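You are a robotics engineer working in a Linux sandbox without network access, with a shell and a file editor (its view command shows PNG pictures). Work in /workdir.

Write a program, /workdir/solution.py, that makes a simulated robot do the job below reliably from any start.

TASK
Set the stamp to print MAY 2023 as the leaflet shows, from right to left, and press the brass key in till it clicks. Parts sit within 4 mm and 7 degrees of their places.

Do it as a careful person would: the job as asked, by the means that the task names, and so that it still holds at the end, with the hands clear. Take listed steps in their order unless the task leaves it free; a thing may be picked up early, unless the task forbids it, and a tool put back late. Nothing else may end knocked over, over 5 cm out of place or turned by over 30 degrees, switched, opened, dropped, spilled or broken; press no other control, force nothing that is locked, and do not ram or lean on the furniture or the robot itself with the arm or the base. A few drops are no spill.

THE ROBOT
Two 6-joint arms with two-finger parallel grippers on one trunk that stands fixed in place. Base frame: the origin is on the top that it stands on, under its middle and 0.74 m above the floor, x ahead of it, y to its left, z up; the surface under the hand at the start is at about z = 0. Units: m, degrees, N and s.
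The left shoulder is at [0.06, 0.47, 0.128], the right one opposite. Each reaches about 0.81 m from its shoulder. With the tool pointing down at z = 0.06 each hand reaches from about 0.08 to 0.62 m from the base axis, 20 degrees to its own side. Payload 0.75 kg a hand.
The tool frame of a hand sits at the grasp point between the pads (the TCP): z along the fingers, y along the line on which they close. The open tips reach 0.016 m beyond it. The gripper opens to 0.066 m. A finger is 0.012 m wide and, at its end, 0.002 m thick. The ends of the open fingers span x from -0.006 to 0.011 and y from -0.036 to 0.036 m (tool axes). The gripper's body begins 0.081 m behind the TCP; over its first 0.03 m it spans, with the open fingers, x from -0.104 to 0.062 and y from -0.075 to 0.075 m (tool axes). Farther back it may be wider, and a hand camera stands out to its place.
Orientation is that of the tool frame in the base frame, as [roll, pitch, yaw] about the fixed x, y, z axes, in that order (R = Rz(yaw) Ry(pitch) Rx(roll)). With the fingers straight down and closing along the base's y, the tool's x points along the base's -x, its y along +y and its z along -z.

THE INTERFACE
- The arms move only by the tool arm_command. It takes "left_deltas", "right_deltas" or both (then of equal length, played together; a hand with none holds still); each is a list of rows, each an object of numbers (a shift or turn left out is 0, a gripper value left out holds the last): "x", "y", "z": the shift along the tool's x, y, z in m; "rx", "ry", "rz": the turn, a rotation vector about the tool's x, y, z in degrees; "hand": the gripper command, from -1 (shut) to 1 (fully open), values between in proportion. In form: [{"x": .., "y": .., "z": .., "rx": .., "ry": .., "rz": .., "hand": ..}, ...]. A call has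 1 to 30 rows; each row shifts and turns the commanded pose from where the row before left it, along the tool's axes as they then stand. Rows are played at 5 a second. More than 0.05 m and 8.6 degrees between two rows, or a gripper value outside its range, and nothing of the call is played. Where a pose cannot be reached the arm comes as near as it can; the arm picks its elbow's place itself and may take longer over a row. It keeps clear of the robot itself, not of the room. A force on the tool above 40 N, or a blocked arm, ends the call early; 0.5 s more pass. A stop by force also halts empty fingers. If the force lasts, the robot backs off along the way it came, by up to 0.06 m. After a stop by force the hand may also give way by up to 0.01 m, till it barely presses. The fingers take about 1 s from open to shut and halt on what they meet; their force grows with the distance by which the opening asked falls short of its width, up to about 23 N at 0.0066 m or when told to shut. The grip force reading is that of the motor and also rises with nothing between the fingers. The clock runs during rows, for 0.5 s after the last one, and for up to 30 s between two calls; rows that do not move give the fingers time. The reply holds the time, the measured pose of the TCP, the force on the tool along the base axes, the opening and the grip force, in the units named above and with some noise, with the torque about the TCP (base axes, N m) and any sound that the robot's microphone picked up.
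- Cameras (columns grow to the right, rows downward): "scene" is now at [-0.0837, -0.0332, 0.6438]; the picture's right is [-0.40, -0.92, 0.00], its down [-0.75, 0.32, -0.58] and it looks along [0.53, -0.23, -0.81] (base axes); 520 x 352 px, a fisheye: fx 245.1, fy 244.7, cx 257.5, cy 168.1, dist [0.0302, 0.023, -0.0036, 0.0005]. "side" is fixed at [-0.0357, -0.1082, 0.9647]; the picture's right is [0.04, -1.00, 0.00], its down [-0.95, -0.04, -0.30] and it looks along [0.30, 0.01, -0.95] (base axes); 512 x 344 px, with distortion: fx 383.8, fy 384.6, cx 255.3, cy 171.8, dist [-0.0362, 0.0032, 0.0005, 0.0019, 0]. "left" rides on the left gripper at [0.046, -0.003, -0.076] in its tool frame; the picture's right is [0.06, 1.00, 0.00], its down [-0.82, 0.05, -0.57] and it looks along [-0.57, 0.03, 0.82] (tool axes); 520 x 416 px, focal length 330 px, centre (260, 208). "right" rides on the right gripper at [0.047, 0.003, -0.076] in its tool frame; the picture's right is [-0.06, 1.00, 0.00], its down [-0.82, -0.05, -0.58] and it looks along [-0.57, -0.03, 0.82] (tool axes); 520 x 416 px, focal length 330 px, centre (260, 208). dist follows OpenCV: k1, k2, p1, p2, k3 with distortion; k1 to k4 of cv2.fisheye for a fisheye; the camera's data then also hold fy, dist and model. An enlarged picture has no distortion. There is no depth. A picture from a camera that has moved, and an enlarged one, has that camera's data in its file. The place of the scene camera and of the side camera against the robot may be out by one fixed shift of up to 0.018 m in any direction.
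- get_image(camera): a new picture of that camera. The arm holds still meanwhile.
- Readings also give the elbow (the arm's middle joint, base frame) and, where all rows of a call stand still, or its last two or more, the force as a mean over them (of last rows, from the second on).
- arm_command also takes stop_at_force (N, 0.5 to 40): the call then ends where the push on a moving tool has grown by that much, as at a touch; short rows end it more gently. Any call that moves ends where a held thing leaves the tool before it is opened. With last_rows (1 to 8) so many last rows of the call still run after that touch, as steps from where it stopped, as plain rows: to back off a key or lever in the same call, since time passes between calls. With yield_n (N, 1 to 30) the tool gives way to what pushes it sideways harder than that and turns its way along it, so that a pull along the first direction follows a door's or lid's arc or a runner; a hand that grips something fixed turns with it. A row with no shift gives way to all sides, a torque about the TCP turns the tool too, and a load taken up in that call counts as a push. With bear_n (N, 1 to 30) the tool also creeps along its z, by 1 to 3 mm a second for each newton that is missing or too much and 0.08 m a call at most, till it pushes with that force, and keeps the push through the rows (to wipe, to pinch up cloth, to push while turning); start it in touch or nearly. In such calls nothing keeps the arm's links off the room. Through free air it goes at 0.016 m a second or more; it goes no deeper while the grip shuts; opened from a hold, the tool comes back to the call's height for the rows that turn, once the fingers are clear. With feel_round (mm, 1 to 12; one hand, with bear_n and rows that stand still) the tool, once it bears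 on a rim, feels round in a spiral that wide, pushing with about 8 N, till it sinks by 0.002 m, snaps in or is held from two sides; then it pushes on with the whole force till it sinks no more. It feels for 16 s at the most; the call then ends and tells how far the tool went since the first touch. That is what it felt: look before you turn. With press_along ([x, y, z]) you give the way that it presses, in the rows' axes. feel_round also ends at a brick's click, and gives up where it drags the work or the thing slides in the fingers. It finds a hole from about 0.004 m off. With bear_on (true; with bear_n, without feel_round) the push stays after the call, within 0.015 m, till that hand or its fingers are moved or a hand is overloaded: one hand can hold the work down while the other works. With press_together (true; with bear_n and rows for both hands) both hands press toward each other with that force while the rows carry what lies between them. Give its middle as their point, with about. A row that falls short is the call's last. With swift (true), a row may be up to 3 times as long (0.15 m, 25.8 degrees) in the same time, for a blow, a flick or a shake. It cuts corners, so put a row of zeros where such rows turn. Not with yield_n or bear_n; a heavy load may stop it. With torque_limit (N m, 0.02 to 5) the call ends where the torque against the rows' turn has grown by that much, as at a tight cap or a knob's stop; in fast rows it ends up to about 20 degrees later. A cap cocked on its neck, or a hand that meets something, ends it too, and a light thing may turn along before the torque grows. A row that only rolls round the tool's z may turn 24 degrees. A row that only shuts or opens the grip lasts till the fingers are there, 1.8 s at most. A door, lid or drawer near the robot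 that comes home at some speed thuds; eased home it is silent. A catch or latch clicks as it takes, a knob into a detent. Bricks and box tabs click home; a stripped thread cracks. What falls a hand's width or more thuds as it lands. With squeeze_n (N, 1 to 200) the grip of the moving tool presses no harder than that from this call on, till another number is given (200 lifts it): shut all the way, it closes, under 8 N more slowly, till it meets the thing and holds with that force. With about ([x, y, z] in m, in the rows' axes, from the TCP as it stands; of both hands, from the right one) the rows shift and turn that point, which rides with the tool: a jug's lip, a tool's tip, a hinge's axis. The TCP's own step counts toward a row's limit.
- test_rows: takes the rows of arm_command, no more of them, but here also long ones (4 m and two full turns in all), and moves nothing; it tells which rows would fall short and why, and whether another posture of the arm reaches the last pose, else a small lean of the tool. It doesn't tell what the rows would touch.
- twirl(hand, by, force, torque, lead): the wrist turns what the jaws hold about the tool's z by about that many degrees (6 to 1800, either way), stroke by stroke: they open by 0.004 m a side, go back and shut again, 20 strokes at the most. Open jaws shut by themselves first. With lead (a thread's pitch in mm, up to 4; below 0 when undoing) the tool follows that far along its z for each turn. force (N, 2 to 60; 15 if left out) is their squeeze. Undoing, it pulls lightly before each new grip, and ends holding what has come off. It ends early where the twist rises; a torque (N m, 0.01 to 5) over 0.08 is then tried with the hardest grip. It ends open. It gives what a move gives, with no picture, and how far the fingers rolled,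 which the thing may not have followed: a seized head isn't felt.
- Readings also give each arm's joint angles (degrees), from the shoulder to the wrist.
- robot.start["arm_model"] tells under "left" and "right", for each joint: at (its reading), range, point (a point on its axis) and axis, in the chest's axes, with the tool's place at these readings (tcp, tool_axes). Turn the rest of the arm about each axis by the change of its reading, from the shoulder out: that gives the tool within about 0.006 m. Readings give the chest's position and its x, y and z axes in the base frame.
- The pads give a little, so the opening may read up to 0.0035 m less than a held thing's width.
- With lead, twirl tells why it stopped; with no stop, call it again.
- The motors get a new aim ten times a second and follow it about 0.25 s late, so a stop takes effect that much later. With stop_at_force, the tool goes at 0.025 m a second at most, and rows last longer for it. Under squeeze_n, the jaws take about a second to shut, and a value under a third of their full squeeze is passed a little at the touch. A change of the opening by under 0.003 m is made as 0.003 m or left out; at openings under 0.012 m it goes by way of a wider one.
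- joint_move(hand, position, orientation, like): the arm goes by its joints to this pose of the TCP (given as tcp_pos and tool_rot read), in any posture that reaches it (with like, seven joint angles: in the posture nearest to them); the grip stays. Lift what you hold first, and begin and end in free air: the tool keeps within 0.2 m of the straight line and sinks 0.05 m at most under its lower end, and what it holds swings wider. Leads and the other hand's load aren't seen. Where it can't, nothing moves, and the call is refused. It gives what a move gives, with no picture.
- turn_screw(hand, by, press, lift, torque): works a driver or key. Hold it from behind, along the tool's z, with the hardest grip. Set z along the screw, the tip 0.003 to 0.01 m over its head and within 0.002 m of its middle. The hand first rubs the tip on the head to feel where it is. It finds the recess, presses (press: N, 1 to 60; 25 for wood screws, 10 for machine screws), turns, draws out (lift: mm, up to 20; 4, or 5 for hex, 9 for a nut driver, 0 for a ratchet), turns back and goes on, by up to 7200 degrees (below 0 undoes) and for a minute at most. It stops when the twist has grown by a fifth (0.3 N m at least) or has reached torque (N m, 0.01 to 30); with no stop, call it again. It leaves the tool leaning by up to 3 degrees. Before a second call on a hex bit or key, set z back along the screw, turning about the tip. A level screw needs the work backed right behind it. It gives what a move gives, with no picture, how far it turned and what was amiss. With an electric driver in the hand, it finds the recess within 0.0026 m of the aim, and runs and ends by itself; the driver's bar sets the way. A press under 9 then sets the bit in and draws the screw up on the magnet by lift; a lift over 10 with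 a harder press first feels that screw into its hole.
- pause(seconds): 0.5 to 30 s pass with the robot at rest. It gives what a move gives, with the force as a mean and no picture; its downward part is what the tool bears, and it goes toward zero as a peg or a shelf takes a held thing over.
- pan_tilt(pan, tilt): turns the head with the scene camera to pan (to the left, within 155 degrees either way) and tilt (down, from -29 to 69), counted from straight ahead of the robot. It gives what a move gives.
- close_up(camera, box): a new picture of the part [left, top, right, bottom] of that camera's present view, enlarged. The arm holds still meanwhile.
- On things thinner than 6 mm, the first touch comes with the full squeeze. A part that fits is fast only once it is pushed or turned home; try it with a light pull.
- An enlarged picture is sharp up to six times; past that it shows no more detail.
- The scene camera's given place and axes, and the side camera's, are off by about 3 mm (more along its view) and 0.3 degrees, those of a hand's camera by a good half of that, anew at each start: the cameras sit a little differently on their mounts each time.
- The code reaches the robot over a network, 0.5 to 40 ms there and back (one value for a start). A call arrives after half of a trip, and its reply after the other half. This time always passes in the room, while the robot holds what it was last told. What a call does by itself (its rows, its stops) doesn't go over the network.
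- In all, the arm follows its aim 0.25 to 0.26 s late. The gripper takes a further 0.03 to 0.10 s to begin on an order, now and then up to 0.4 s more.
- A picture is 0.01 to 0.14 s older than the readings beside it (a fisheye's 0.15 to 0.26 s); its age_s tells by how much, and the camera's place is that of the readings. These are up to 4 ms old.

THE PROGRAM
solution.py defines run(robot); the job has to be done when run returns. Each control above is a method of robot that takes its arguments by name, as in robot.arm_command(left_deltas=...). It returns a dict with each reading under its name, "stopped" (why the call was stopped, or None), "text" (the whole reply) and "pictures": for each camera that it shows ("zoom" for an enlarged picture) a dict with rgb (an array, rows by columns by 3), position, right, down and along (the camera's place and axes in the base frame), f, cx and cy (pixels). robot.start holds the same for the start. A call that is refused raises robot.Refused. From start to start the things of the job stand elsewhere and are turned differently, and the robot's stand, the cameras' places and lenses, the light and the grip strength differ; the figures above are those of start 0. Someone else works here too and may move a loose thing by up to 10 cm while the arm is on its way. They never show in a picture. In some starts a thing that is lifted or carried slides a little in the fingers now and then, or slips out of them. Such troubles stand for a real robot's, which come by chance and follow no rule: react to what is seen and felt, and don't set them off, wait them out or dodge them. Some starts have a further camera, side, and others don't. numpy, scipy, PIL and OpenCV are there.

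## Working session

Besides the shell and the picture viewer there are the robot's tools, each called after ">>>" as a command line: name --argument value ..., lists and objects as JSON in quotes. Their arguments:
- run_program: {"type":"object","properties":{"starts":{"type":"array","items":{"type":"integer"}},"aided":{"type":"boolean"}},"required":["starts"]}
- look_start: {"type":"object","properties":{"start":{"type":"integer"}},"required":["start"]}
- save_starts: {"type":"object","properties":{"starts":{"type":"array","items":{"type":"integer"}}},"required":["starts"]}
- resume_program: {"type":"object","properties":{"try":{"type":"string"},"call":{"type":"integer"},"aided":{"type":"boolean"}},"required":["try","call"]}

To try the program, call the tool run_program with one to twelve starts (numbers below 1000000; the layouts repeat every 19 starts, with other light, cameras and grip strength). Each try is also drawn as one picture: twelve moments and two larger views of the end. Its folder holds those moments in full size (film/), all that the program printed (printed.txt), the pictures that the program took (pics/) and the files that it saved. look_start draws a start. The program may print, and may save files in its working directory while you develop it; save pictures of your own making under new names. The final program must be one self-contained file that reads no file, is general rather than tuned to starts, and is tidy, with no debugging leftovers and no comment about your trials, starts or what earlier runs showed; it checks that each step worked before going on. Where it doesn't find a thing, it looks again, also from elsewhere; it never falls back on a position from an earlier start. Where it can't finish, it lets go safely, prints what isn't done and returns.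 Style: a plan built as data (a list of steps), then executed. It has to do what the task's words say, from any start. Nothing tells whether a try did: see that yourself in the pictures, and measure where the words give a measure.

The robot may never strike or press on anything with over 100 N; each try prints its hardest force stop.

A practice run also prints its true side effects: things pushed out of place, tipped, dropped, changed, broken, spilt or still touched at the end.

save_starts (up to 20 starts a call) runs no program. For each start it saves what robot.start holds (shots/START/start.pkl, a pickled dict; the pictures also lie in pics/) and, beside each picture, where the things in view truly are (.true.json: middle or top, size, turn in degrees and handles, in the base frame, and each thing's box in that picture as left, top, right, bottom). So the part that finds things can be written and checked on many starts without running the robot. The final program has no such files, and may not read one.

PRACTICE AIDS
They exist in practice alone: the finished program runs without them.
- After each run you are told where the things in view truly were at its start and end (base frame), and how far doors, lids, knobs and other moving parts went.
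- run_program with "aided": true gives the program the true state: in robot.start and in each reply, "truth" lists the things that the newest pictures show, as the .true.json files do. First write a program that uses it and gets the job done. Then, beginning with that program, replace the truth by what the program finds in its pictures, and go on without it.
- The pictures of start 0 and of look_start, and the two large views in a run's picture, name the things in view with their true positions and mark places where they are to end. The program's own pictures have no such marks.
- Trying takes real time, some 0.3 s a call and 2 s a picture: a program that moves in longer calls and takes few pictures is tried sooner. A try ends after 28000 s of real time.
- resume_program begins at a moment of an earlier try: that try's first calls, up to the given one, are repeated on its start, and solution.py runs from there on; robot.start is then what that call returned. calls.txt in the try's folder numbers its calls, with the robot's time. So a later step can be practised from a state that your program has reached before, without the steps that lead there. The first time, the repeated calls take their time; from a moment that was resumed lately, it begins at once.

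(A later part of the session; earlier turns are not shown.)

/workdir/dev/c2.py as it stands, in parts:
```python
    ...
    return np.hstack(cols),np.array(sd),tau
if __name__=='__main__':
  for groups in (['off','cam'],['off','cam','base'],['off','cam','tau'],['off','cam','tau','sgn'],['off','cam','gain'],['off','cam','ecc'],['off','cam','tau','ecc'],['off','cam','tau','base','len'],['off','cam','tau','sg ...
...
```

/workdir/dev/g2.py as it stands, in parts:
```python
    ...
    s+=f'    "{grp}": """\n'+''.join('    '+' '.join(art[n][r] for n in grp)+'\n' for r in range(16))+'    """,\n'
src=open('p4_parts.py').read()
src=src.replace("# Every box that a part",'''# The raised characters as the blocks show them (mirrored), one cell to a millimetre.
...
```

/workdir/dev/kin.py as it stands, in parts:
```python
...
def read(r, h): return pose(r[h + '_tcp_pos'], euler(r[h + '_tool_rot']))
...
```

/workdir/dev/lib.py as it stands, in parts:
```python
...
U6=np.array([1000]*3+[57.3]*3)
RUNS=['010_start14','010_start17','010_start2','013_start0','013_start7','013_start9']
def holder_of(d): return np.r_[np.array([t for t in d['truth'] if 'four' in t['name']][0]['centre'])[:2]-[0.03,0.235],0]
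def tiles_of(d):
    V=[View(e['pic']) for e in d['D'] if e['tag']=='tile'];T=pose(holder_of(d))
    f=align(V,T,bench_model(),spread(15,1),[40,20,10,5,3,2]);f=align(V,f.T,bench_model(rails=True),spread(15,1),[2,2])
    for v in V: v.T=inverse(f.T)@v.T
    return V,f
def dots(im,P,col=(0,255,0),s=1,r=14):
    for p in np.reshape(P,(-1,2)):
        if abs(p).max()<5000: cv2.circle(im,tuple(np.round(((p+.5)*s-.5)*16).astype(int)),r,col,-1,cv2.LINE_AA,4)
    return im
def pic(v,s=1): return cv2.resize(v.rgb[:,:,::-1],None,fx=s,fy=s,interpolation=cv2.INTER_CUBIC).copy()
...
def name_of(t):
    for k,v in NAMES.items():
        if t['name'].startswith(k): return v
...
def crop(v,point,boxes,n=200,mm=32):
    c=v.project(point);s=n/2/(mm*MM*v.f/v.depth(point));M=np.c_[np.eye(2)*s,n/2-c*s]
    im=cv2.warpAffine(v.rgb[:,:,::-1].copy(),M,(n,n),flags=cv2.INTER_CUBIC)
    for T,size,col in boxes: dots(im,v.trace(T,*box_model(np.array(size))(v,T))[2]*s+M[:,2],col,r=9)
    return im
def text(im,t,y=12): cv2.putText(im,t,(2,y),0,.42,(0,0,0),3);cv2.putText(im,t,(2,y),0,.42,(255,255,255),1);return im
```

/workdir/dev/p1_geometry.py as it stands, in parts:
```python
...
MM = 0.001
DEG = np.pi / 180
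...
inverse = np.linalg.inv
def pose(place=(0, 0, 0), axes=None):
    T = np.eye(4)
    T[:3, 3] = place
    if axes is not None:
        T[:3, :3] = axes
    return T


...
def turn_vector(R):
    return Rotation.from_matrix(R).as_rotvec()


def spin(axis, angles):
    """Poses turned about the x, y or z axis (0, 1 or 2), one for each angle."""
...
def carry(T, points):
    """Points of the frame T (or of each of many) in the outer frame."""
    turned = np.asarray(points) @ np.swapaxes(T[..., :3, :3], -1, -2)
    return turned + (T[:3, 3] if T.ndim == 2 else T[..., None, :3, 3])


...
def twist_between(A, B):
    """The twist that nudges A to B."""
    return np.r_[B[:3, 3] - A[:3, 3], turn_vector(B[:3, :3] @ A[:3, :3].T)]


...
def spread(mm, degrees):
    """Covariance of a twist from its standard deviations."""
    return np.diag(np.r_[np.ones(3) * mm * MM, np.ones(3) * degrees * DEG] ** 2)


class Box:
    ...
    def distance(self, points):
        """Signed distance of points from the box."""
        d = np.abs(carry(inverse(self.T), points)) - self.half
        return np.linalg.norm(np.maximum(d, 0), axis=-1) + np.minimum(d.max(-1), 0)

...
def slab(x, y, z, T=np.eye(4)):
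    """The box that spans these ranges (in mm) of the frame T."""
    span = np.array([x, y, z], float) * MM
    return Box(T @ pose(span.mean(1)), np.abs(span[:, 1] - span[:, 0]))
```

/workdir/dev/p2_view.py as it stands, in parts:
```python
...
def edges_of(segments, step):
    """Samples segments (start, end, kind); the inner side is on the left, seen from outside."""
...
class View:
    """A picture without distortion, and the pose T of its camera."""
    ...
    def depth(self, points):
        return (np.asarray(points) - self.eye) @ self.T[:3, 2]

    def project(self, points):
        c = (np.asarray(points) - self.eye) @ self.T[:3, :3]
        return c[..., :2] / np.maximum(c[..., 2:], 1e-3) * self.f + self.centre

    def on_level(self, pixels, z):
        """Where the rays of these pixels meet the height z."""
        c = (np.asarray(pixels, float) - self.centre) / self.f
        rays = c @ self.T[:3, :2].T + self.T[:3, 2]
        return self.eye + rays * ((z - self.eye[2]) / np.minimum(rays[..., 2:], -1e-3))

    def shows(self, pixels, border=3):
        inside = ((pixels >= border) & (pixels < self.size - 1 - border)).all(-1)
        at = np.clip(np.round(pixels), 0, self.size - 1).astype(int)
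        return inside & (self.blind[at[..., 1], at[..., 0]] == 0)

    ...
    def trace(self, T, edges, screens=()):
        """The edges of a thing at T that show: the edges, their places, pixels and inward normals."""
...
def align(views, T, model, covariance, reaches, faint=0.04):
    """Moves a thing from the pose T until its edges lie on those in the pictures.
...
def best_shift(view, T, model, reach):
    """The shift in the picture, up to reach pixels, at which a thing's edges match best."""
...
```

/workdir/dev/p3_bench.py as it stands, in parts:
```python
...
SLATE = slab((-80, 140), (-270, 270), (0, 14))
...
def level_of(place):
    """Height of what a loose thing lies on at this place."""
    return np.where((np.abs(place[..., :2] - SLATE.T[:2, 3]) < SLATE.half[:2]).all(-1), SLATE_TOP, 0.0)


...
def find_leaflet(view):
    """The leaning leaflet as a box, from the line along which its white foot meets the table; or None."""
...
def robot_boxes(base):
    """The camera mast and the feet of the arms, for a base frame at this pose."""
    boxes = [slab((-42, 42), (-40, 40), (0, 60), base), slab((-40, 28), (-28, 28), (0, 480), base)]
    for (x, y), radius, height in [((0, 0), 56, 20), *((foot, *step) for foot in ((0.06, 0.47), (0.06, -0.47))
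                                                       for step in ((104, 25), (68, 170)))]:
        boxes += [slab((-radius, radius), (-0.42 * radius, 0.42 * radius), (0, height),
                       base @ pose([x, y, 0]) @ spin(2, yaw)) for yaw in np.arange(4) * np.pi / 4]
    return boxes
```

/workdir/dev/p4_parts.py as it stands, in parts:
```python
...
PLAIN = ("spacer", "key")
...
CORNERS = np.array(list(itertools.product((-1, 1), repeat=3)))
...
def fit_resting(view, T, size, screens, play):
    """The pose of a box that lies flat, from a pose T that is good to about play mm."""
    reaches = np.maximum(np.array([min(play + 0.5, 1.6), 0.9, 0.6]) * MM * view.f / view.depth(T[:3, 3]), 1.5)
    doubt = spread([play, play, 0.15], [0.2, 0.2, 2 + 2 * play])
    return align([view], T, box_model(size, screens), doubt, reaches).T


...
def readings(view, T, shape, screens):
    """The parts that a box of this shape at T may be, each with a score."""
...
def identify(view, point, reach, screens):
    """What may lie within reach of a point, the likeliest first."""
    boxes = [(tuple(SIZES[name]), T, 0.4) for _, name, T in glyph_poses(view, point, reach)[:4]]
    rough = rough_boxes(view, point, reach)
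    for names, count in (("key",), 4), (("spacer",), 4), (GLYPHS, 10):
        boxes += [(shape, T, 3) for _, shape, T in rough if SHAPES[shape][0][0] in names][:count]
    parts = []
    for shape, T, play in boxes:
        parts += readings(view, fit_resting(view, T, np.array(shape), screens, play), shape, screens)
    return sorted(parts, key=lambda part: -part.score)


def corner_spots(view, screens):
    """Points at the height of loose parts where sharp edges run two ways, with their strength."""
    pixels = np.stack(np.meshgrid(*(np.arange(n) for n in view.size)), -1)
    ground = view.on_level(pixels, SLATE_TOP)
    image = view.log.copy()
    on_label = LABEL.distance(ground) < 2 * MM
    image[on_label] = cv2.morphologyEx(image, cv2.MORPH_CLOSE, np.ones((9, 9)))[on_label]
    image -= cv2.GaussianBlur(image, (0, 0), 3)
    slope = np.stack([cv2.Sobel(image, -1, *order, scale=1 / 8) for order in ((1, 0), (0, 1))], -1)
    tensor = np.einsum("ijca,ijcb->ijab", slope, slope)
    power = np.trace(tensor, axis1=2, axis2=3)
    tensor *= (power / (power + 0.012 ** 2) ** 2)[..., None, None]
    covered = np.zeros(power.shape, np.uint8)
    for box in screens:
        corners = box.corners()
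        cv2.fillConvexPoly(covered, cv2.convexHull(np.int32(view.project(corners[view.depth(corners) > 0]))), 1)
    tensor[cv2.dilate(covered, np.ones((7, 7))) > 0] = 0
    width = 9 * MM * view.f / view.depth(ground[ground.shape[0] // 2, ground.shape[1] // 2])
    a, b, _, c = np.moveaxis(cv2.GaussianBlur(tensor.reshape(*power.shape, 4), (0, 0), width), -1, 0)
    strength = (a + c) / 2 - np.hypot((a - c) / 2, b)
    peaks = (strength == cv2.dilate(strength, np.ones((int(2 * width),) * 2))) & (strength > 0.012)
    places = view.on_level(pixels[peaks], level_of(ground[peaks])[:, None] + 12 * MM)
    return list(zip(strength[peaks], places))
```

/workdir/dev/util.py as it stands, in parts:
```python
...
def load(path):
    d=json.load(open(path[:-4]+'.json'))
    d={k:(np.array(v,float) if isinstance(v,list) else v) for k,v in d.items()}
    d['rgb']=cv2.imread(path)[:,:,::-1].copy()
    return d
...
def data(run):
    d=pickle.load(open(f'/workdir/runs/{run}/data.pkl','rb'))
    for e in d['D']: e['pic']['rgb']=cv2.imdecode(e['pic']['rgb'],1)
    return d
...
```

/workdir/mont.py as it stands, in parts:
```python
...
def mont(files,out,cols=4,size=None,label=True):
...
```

View /workdir/pics/a.png

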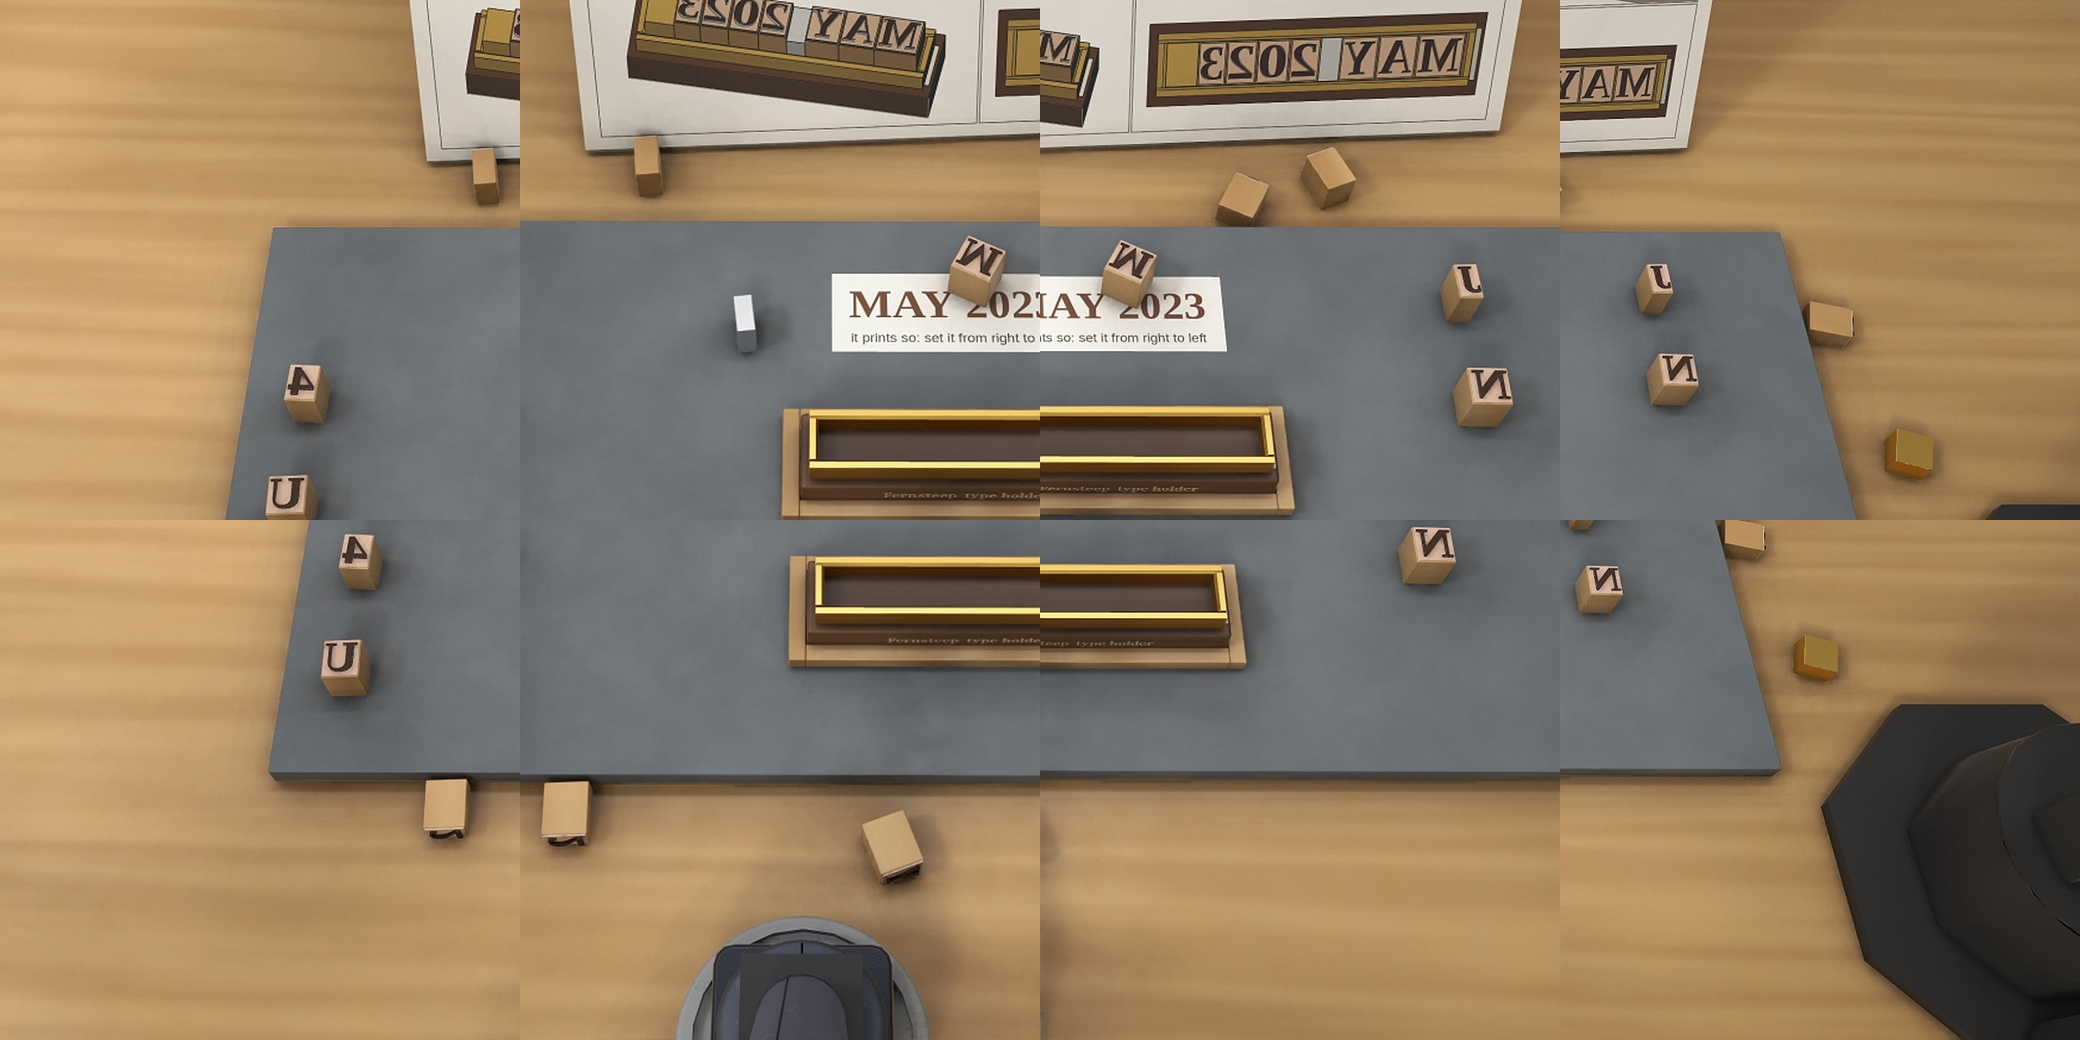

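```bash
cd /workdir/dev; cat > t2.py <<'E'
import pickle,glob
for s in range(0,19,2):
    st=pickle.load(open(f'/workdir/shots/{s}/start.pkl','rb'))
    p=st['pictures']['scene'];print(s,{k:v for k,v in p.items() if k not in('rgb','right','down','along','position')},p['rgb'].shape, {k:(v['rgb'].shape,v['f']) for k,v in st['pictures'].items() if k!='scene'})
print(st.keys())
E
python3 t2.py; cat ../runs/013_start0/calls.txt | head -20; cat ../solution.py | head -5
```

```text
0 {'f': 245.1, 'cx': 257.5, 'cy': 168.1, 'fy': 244.7, 'dist': array([ 0.0302,  0.023 , -0.0036,  0.0005]), 'model': 'fisheye', 'age_s': 0.187} (352, 520, 3) {'right': ((416, 520, 3), 330.1), 'left': ((416, 520, 3), 330.1), 'side': ((344, 512, 3), 383.8)}
2 {'f': 245.1, 'cx': 257.5, 'cy': 168.1, 'fy': 244.7, 'dist': array([ 0.0302,  0.023 , -0.0036,  0.0005]), 'model': 'fisheye', 'age_s': 0.21} (352, 520, 3) {'right': ((416, 520, 3), 330.1), 'left': ((416, 520, 3), 330.1), 'side': ((344, 512, 3), 441.0)}
4 {'f': 245.1, 'cx': 257.5, 'cy': 168.1, 'fy': 244.7, 'dist': array([ 0.0302,  0.023 , -0.0036,  0.0005]), 'model': 'fisheye', 'age_s': 0.245} (352, 520, 3) {'right': ((416, 520, 3), 330.1), 'left': ((416, 520, 3), 330.1), 'side': ((344, 512, 3), 406.5)}
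6 {'f': 245.1, 'cx': 257.5, 'cy': 168.1, 'fy': 244.7, 'dist': array([ 0.0302,  0.023 , -0.0036,  0.0005]), 'model': 'fisheye', 'age_s': 0.199} (352, 520, 3) {'right': ((416, 520, 3), 330.1), 'left': ((416, 520, 3), 330.1), 'side': ((344, 512, 3), 391.1)}
8 {'f': 245.1, 'cx': 257.5, 'cy': 168.1, 'fy': 244.7, 'dist': array([ 0.0302,  0.023 , -0.0036,  0.0005]), 'model': 'fisheye', 'age_s': 0.2} (352, 520, 3) {'right': ((416, 520, 3), 330.1), 'left': ((416, 520, 3), 330.1), 'side': ((344, 512, 3), 441.0)}
10 {'f': 245.1, 'cx': 257.5, 'cy': 168.1, 'fy': 244.7, 'dist': array([ 0.0302,  0.023 , -0.0036,  0.0005]), 'model': 'fisheye', 'age_s': 0.234} (352, 520, 3) {'right': ((416, 520, 3), 330.1), 'left': ((416, 520, 3), 330.1), 'side': ((344, 512, 3), 400.0)}
12 {'f': 245.1, 'cx': 257.5, 'cy': 168.1, 'fy': 244.7, 'dist': array([ 0.0302,  0.023 , -0.0036,  0.0005]), 'model': 'fisheye', 'age_s': 0.217} (352, 520, 3) {'right': ((416, 520, 3), 330.1), 'left': ((416, 520, 3), 330.1), 'side': ((344, 512, 3), 369.5)}
14 {'f': 245.1, 'cx': 257.5, 'cy': 168.1, 'fy': 244.7, 'dist': array([ 0.0302,  0.023 , -0.0036,  0.0005]), 'model': 'fisheye', 'age_s': 0.237} (352, 520, 3) {'right': ((416, 520, 3), 330.1), 'left': ((416, 520, 3), 330.1), 'side': ((344, 512, 3), 410.2)}
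16 {'f': 245.1, 'cx': 257.5, 'cy': 168.1, 'fy': 244.7, 'dist': array([ 0.0302,  0.023 , -0.0036,  0.0005]), 'model': 'fisheye', 'age_s': 0.232} (352, 520, 3) {'right': ((416, 520, 3), 330.1), 'left': ((416, 520, 3), 330.1), 'side': ((344, 512, 3), 405.1)}
18 {'f': 245.1, 'cx': 257.5, 'cy': 168.1, 'fy': 244.7, 'dist': array([ 0.0302,  0.023 , -0.0036,  0.0005]), 'model': 'fisheye', 'age_s': 0.207} (352, 520, 3) {'right': ((416, 520, 3), 330.1), 'left': ((416, 520, 3), 330.1), 'side': ((344, 512, 3), 395.2)}
dict_keys(['stopped', 'text', 't', 'left_tcp_pos', 'left_tool_rot', 'left_contact_force', 'left_moment', 'left_opening', 'left_grasp_force', 'left_joint angles', 'left_elbow', 'right_tcp_pos', 'right_tool_rot', 'right_contact_force', 'right_moment', 'right_opening', 'right_grasp_force', 'right_joint angles', 'right_elbow', 'chest position', 'chest axes', 'head pan, tilt', 'pictures', 'arm_model'])
1 1.7 s joint_move
2 3.0 s joint_move
3 4.3 s pan_tilt
4 4.3 s get_image
5 4.3 s close_up
6 4.3 s close_up
7 4.3 s close_up
8 4.3 s close_up
9 4.4 s close_up
10 4.4 s close_up
11 4.4 s close_up
12 4.4 s close_up
13 6.1 s joint_move
14 7.2 s pause
15 7.2 s get_image
16 8.9 s joint_move
17 10.0 s pause
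18 10.0 s get_image
19 12.0 s joint_move
20 13.1 s pause
"""Sets the month stamp to MAY 2023, from right to left, and locks it with the brass key."""
import itertools
from collections import namedtuple

import cv2
```

```bash
cd /workdir/dev; python3 - <<'E'
s=open('p4_parts.py').read()
i=s.index('def corner_spots')
s=s[:i]+'''def cover(mask, view, box):
    """Marks in a mask where a box shows."""
    corners = box.corners()
    corners = corners[view.depth(corners) > 0.01]
    if len(corners):
        cv2.fillConvexPoly(mask, cv2.convexHull(np.int32(np.clip(view.project(corners), -1e4, 1e4))), 1)


def stray_edges(view, screens):
    """The sharp edges of a picture that the bench does not explain, as a tensor of their direction."""
    ground = view.on_level(np.stack(np.meshgrid(*(np.arange(n) for n in view.size)), -1), SLATE_TOP)
    image = view.log.copy()
    on_label = LABEL.distance(ground) < 2 * MM
    letter = round(4.5 * MM * view.f / abs(view.depth(LABEL.T[:3, 3]))) | 1
    image[on_label] = cv2.morphologyEx(image, cv2.MORPH_CLOSE, np.ones((min(letter, 31),) * 2))[on_label]
    image -= cv2.GaussianBlur(image, (0, 0), 3)
    slope = np.stack([cv2.Sobel(image, -1, *order, scale=1 / 8) for order in ((1, 0), (0, 1))], -1)
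    tensor = np.einsum("ijca,ijcb->ijab", slope, slope)
    power = np.trace(tensor, axis1=2, axis2=3)
    grain = max(0.006 ** 2, 3 * np.median(power))
    tensor *= (np.clip(power / grain - 1, 0, 3) / 3 / (power + 1e-12))[..., None, None]
    known = view.blind.copy()
    for box in screens:
        cover(known, view, box)
    for a, b, _ in rim(SLATE, 1, ANY) + rim(SLATE, -1, ANY) + rim(LABEL, 1, ANY):
        line = np.linspace(a, b, 20)
        cv2.polylines(known, [np.int32(view.project(line[view.depth(line) > 0.02]))], False, 1, 3)
    tensor[cv2.dilate(known, np.ones((9, 9))) > 0] = 0
    return tensor.reshape(*power.shape, 4)


def corner_strength(tensor, width):
    """How much edges run two ways within about this many pixels."""
    a, b, _, c = np.moveaxis(cv2.GaussianBlur(tensor, (0, 0), width, borderType=cv2.BORDER_CONSTANT), -1, 0)
    return (a + c) / 2 - np.hypot((a - c) / 2, b)
'''
open('p4_parts.py','w').write(s)
E
cat > t3.py <<'E'
from lib import *
def prep(run):
    d=data(run);V,f=tiles_of(d);H=holder_of(d)
    tint=np.median([a for a in map(slate_tint,V) if a is not None],0)
    for v in V: v.log-=tint
    sc=d['D'][0]['pic'];K=np.array([[sc['f'],0,sc['cx']],[0,sc['fy'],sc['cy']],[0,0,1]]);K2=np.array([[260,0,260],[0,260,240],[0,0,1.]])
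    ov=View(dict(sc,rgb=cv2.fisheye.undistortImage(sc['rgb'],K,np.array(sc['dist']),Knew=K2,new_size=(520,420)),f=260,cx=260,cy=240))
    ov.T=V[0].T;ov.log-=tint;leaf=find_leaflet(ov)
    return d,V,H,[CRADLE,*HOLDER,leaf,*robot_boxes(pose(-H))]
if __name__=='__main__':
  ims=[]
  for run in sys.argv[1:]:
    d,V,H,scr=prep(run)
    for v in V:
        t=stray_edges(v,scr);s=corner_strength(t,9*MM*v.f/v.depth(v.on_level(v.size/2,0)))
        im=(pic(v)*0.5).astype(np.uint8);im[...,1]=np.clip(im[...,1]+(t[...,0]+t[...,3])*150,0,255)
        for i,j in zip(*np.nonzero((s==cv2.dilate(s,np.ones((25,25))))&(s>.005))):
            cv2.putText(im,f'{s[i,j]*100:.1f}',(j,i),0,.6,(0,0,255),2)
        ims.append(cv2.resize(im,None,fx=.75,fy=.75,interpolation=cv2.INTER_AREA))
  mont(ims,'/workdir/pics/a.png',4)
E
python3 t3.py 010_start17 013_start9
```

```text
(no output)
```

View /workdir/pics/a.png

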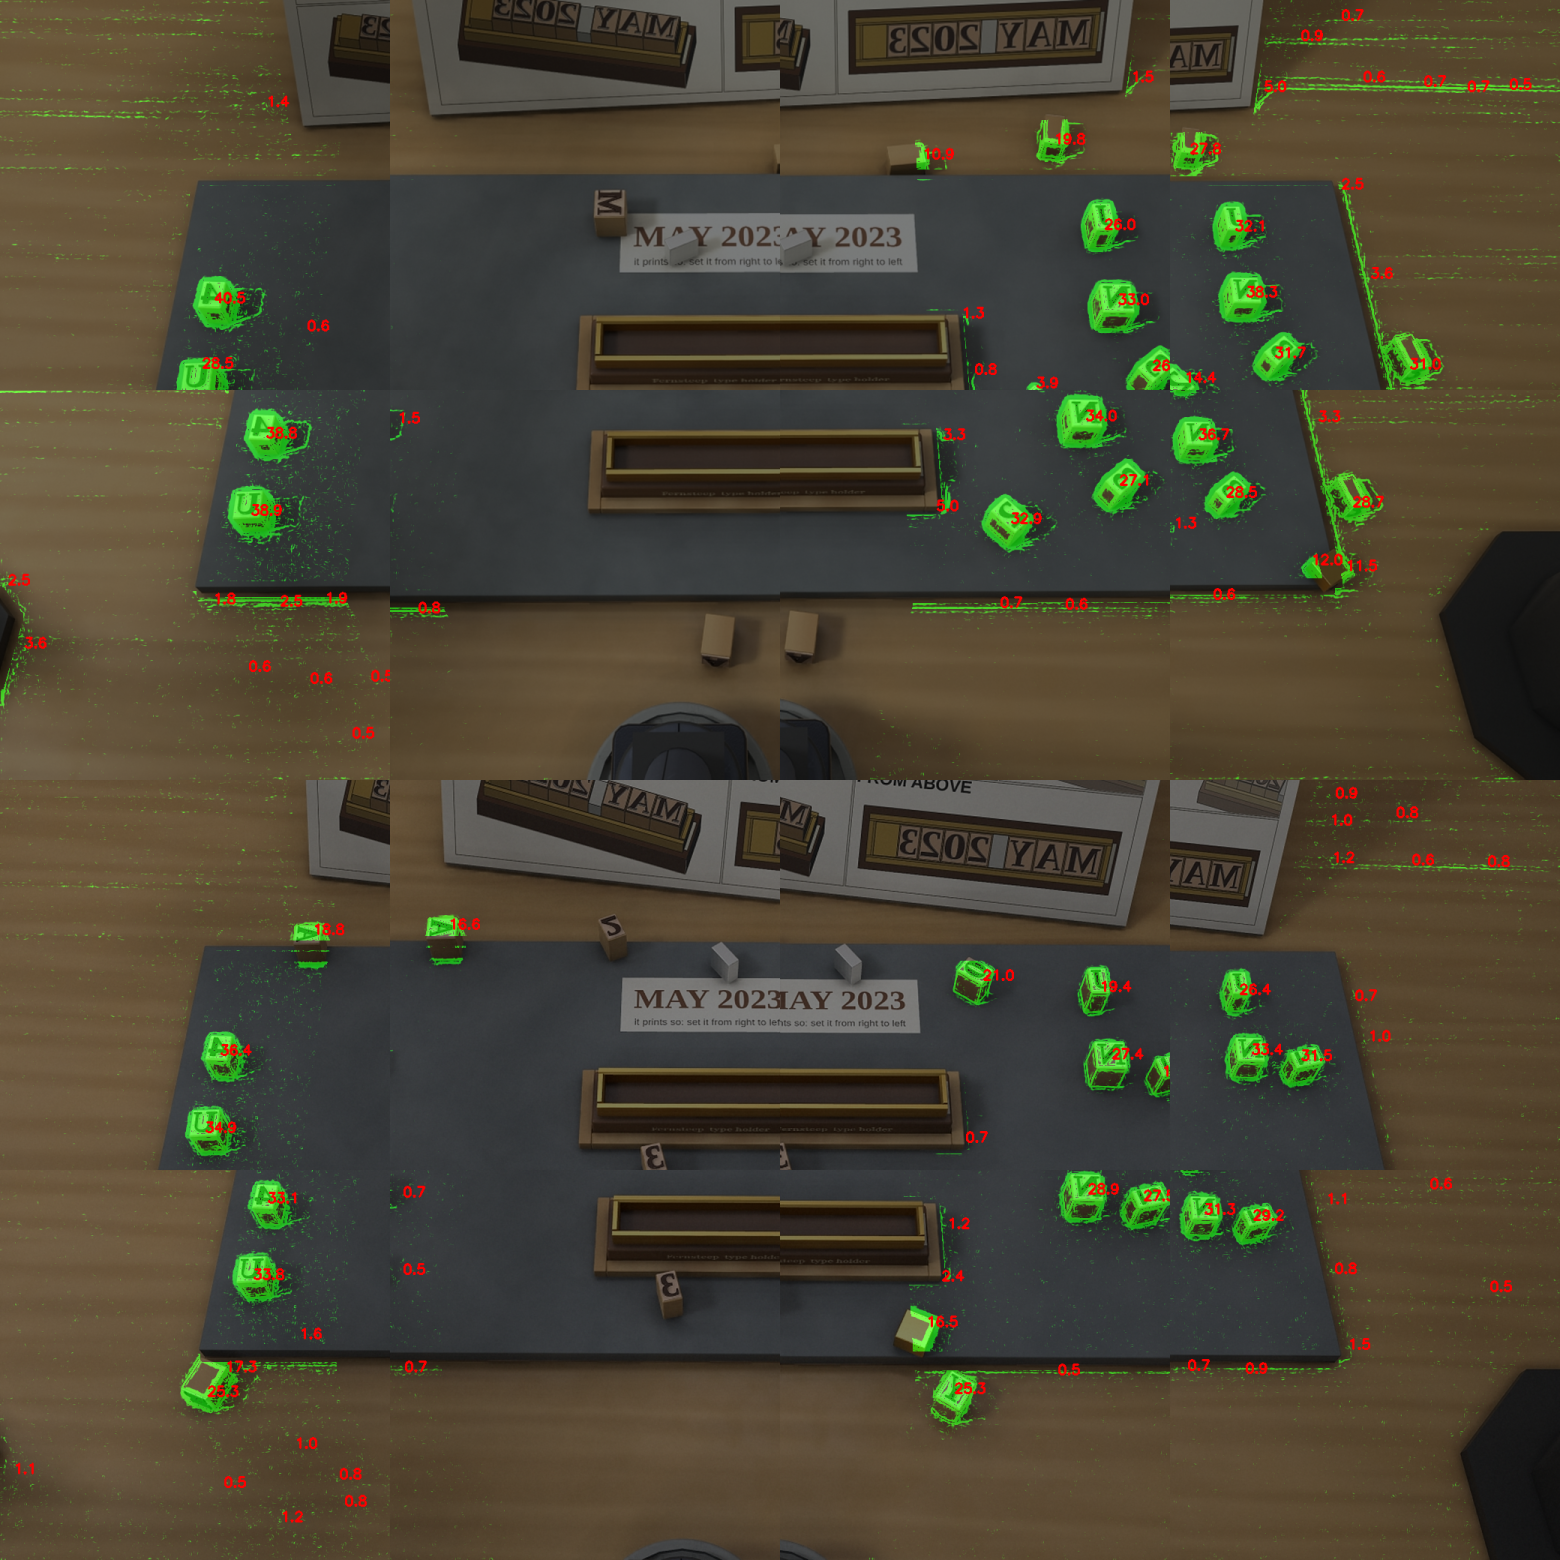

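```bash
cd /workdir/dev; python3 - <<'E'
s=open('p3_bench.py').read()
s=s.replace("slab((-40, 28), (-28, 28), (0, 480), base)]","slab((-60, 32), (-28, 28), (0, 450), base @ spin(1, -11 * DEG))]")
open('p3_bench.py','w').write(s)
s=open('p4_parts.py').read()
s+='''

def loose_parts(views, fixtures, known=()):
    """The parts that these pictures show, each as a list of its readings with the likeliest first."""
    tensors = [stray_edges(view, fixtures + [part.box for part in known]) for view in views]
    widths = [9 * MM * view.f / view.depth(view.on_level(view.size / 2, 0)) for view in views]
    strengths = [corner_strength(*pair) for pair in zip(tensors, widths)]
    found = []
    for _ in range(40):
        k = np.argmax([strength.max() for strength in strengths])
        _, strength, _, pixel = cv2.minMaxLoc(strengths[k])
        if strength < 0.04:
            break
        spot = views[k].on_level(pixel, level_of(views[k].on_level(pixel, 20 * MM)) + 12 * MM)
        view = min(views, key=lambda v: np.abs(v.project(spot) - v.size / 2).max())
        taken = [parts[0].box for parts in found] + [part.box for part in known]
        parts = identify(view, spot, 16 * MM, fixtures + taken)
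        spent = [Box(pose(spot), [10 * MM] * 3)]
        if parts and parts[0].score > 0.15:
            found.append(parts)
            spent.append(Box(parts[0].T, parts[0].size + 5 * MM))
        for k, view in enumerate(views):
            mask = np.zeros(tensors[k].shape[:2], np.uint8)
            for box in spent:
                cover(mask, view, box)
            if mask.any():
                tensors[k][mask > 0] = 0
                strengths[k] = corner_strength(tensors[k], widths[k])
    return found
'''
s=s.replace('''    parts = []
    for shape, T, play in boxes:
        parts += readings(view, fit_resting(view, T, np.array(shape), screens, play), shape, screens)
    return''','''    parts, near = [], [box for box in screens if box.distance(point) < 0.1]
    for shape, T, play in boxes:
        T = fit_resting(view, T, np.array(shape), near + [SLATE], play)
        core = carry(T, CORNERS * (np.array(shape) / 2 - 3 * MM))
        if all(box.distance(core).min() > 0 for box in near):
            parts += readings(view, T, shape, near + [SLATE])
    return''')
open('p4_parts.py','w').write(s)
E
cat > v7.py <<'E'
from t3 import *
ims=[]
for run in RUNS:
    t0=time.time()
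    d,V,H,scr=prep(run)
    F=loose_parts(V,scr)
    TT=[t for t in d['truth'] if name_of(t)];hit=set();out=[]
    for P in F:
        b=P[0];t=min(TT,key=lambda t:np.linalg.norm(t['centre']-H-b.place));e=np.linalg.norm(t['centre']-H-b.place)
        up=b.T[2,2]>.5
        ok=e<.003 and name_of(t)==b.name and (b.name in PLAIN or up==(t['tilt']==0))
        if e<.012: hit.add(id(t))
        if not ok or b.score<.35:
            out.append(f"{name_of(t) if e<.02 else None}>{b.name} {b.score:.2f} {e*1e3:.0f}mm")
            v=min(V,key=lambda v:np.abs(v.project(b.place)-260).max())
            ims.append(text(crop(v,b.place,[(b.T,b.size,(0,255,0) if ok else (0,0,255))]),out[-1]))
    print(run,len(F),len(TT),'missed',[name_of(t) for t in TT if id(t) not in hit],out,round(time.time()-t0))
mont(ims[:32],'/workdir/pics/a.png',8)
E
python3 v7.py
```

```text
010_start14 14 13 missed [] ['Y>0 0.56 1mm', '2>3 0.62 1mm', '0>2 0.56 0mm', 'None>spacer 0.20 47mm'] 14
010_start17 13 13 missed [] ['0>2 0.52 0mm', 'Y>Y 0.29 0mm'] 16
010_start2 13 13 missed [] [] 11
013_start0 13 13 missed [] [] 10
013_start7 13 13 missed [] ['0>2 0.73 0mm'] 11
013_start9 13 13 missed ['A'] ['A>A 1.10 19mm'] 9
```

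View /workdir/pics/a.png

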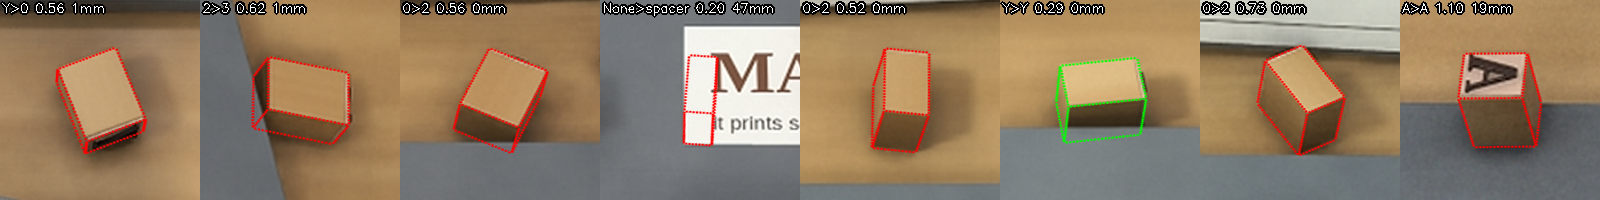

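```bash
cd /workdir/dev; cat > t2.py <<'E'
from t3 import *
d,V,H,scr=prep('013_start9')
for P in loose_parts(V,scr):
    if P[0].name=='A':
        for p in P[:5]: print(p.name,p.place,p.score,turn_vector(p.T[:3,:3]))
print([ (t['centre']-H) for t in d['truth'] if name_of(t)=='A'])
E
python3 t2.py
```

```text
A [0.14 0.19 0.01] 1.101420092882616 [ 0.   -0.   -1.55]
A [0.13 0.19 0.03] 1.0830229191826257 [ 0.    0.   -1.52]
A [0.13 0.19 0.03] 1.0580701194189894 [ 0.   -0.   -1.53]
Y [0.13 0.19 0.03] 0.5501116219476034 [0.   0.   1.59]
4 [0.13 0.19 0.03] 0.43428324547856245 [-0.    0.   -1.55]
[array([0.13, 0.18, 0.03])]
```

```bash
cd /workdir/dev; python3 - <<'E'
s=open('p4_parts.py').read()
s=s.replace('''    parts, near = [], [box for box in screens if box.distance(point) < 0.1]
    for shape, T, play in boxes:
        T = fit_resting(view, T, np.array(shape), near + [SLATE], play)
''','''    parts, near = [], [SLATE] + [box for box in screens if box.distance(point) < 0.1]
    for shape, T, play in boxes:
        T = fit_resting(view, T, np.array(shape), near, play)
''').replace("parts += readings(view, T, shape, near + [SLATE])","parts += readings(view, T, shape, near)")
open('p4_parts.py','w').write(s)
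E
cat > p5_hand.py <<'E'


# ---------------------------------------------------------------- the gripper
# The tip frame has the tool's axes and lies between the ends of the fingers.

TIP = pose([3.3 * MM, 0, 15.8 * MM])
FULL_OPENING, PAD = 66 * MM, 0.75 * MM


def finger_section(back, opening, side):
    """The corners of a finger this far behind its end: inner and outer on the -x side, outer and inner on the +x side."""
    inner = opening / 2 + PAD
    outer = inner + 2.3 * MM + 0.34 * back
    low, high = -5.15 * MM - 0.15 * back, 5.15 * MM + 0.235 * back
    return np.array([[low, inner, -back], [low, outer, -back], [high, outer, -back], [high, inner, -back]]) * [1, side, 1]


def finger_model(opening):
    segments = []
    for side in (1, -1):
        end, root = finger_section(0, opening, side), finger_section(25 * MM, opening, side)
        chain = [root[0], end[0], end[3], end[2], root[2]][::-side]
        segments += [(a, b, BRIGHTER) for a, b in zip(chain, chain[1:])]
    return lambda view, T: (edges_of(segments, 0.7 * MM), ())


def hide_fingers(view, tip, opening):
    """Marks the fingers as blind spots of a hand's picture."""
    for side in (1, -1):
        corners = np.vstack([finger_section(back, opening, side) for back in (0, 60 * MM)])
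        cv2.fillConvexPoly(view.blind, cv2.convexHull(np.int32(view.project(carry(tip, corners)))), 1)
    view.blind = cv2.dilate(view.blind, np.ones((round(0.012 * view.f) | 1,) * 2))
E
cat > t2.py <<'E'
from lib import *
def readF(r,h): return pose(r[h+'_tcp_pos'],Rotation.from_euler('xyz',r[h+'_tool_rot'],degrees=True).as_matrix())
ims=[]
for run in RUNS[3:]:
    d=data(run)
    for h in('right','left'):
        E=[e for e in d['D'] if e['tag']=='holder' and e['hand']==h];out=[]
        for e in E[:12]:
            v=View(e['pic']);F=readF(e['read'],h);v.T=inverse(F@TIP)@v.T;m=finger_model(e['read'][h+'_opening'])
            s=best_shift(v,np.eye(4),m,16);T=pose(v.T[:3,:2]@s*v.depth(np.zeros(3))/v.f)
            f=align([v],T,m,spread(2.5,.25),[6,4,3,2,2]);out.append(np.r_[twist_between(np.eye(4),f.T)*U6,f.support])
        print(run,h,np.mean(out,0),np.std(out,0))
        im=pic(v,2);hide_fingers(v,f.T,.066);im[cv2.resize(cv2.morphologyEx(v.blind,cv2.MORPH_GRADIENT,np.ones((2,2))),None,fx=2,fy=2)>0]=(0,0,255)
        ims.append(dots(im,v.trace(f.T,*m(v,f.T))[2],s=2)[300:])
mont(ims[:4],'/workdir/pics/a.png',2)
E
python3 t2.py
```

```text
013_start0 right [ 2.44 -1.75  1.58  0.   -0.    0.    0.1 ] [2.21 3.65 1.64 0.02 0.01 0.03 0.04]
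013_start0 left [ 1.05 -0.38  1.05  0.   -0.   -0.    0.09] [3.04 4.29 2.03 0.01 0.   0.02 0.04]
013_start7 right [ 1.86 -0.72  1.29 -0.   -0.01 -0.    0.09] [1.39 3.78 1.08 0.01 0.01 0.01 0.05]
013_start7 left [ 1.34 -0.58  0.91  0.01 -0.   -0.01  0.12] [2.12 3.92 2.14 0.01 0.   0.01 0.03]
013_start9 right [ 1.4   0.55  1.02 -0.01 -0.    0.01  0.11] [2.72 3.39 1.86 0.01 0.01 0.02 0.06]
013_start9 left [-1.01 -0.25 -0.78  0.    0.   -0.    0.09] [3.1  2.89 1.89 0.01 0.01 0.01 0.04]
```

View /workdir/pics/a.png

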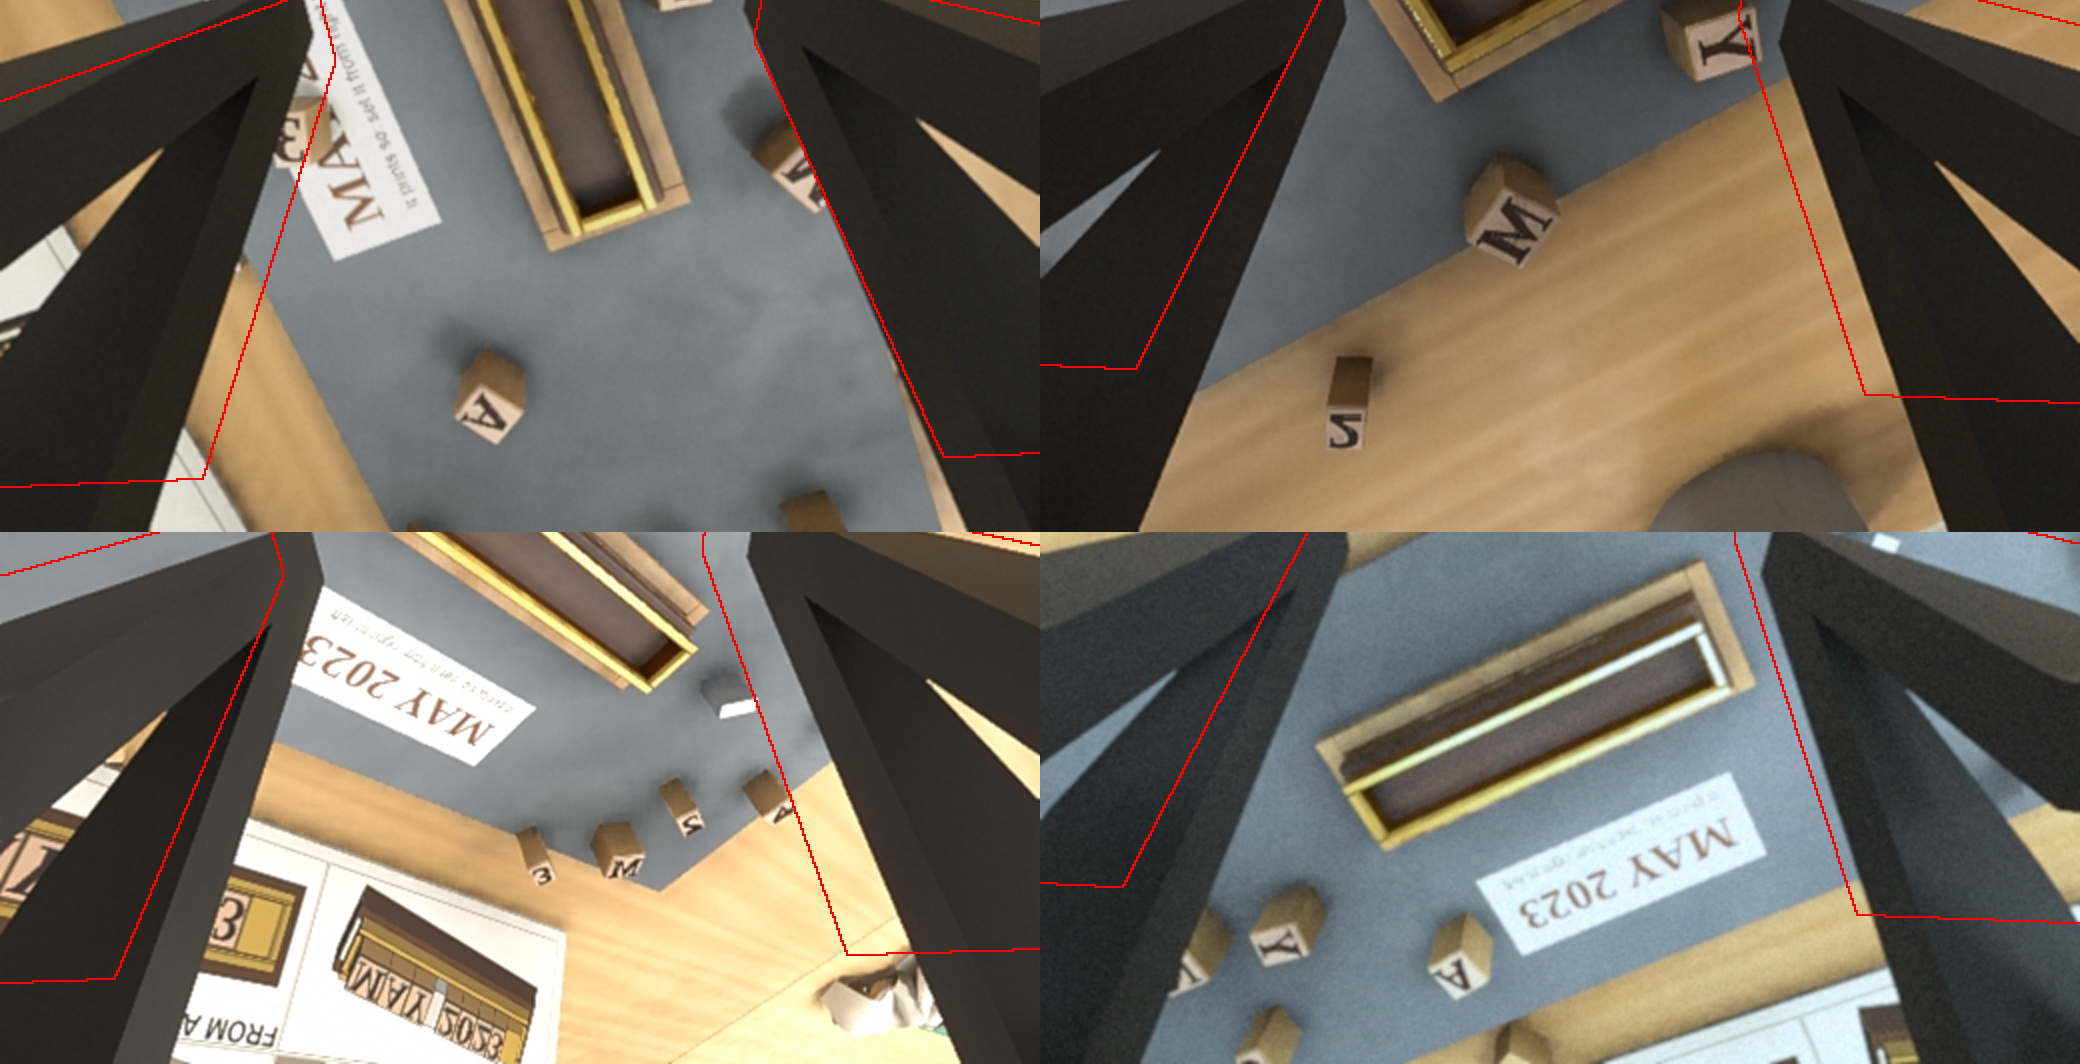

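```bash
cd /workdir/dev; sed -i 's/\[::-side\]/[::side]/; s/for back in (0, 60 \* MM)/for back in (0, 75 * MM)/' p5_hand.py; sed -i 's/im=pic(v,2);hide_fingers/im=dots(pic(v,2),v.trace(f.T,*m(v,f.T))[2],s=2);hide_fingers/; s/ims.append(dots(im,v.trace(f.T,\*m(v,f.T))\[2\],s=2)\[300:\])/ims.append(im[200:])/' t2.py; python3 t2.py
```

```text
013_start0 right [ 0.46  1.2   0.71  0.06  0.25 -0.12  0.97] [0.28 0.24 0.15 0.03 0.04 0.03 0.05]
013_start0 left [ 0.02  0.8  -1.31 -0.09  0.26  0.03  0.98] [0.37 0.24 0.19 0.03 0.03 0.04 0.03]
013_start7 right [-2.28  1.56  0.68 -0.    0.15 -0.05  0.96] [0.41 0.26 0.27 0.02 0.02 0.06 0.07]
013_start7 left [-2.54 -0.28  2.23 -0.03  0.16  0.03  0.85] [0.43 0.71 1.13 0.06 0.04 0.1  0.13]
013_start9 right [ 1.42 -0.31  0.61  0.05  0.22  0.03  0.96] [0.41 0.33 0.21 0.03 0.03 0.04 0.06]
013_start9 left [ 1.82  0.06  0.1  -0.08  0.25  0.1   0.97] [0.56 0.39 0.28 0.02 0.03 0.04 0.04]
```

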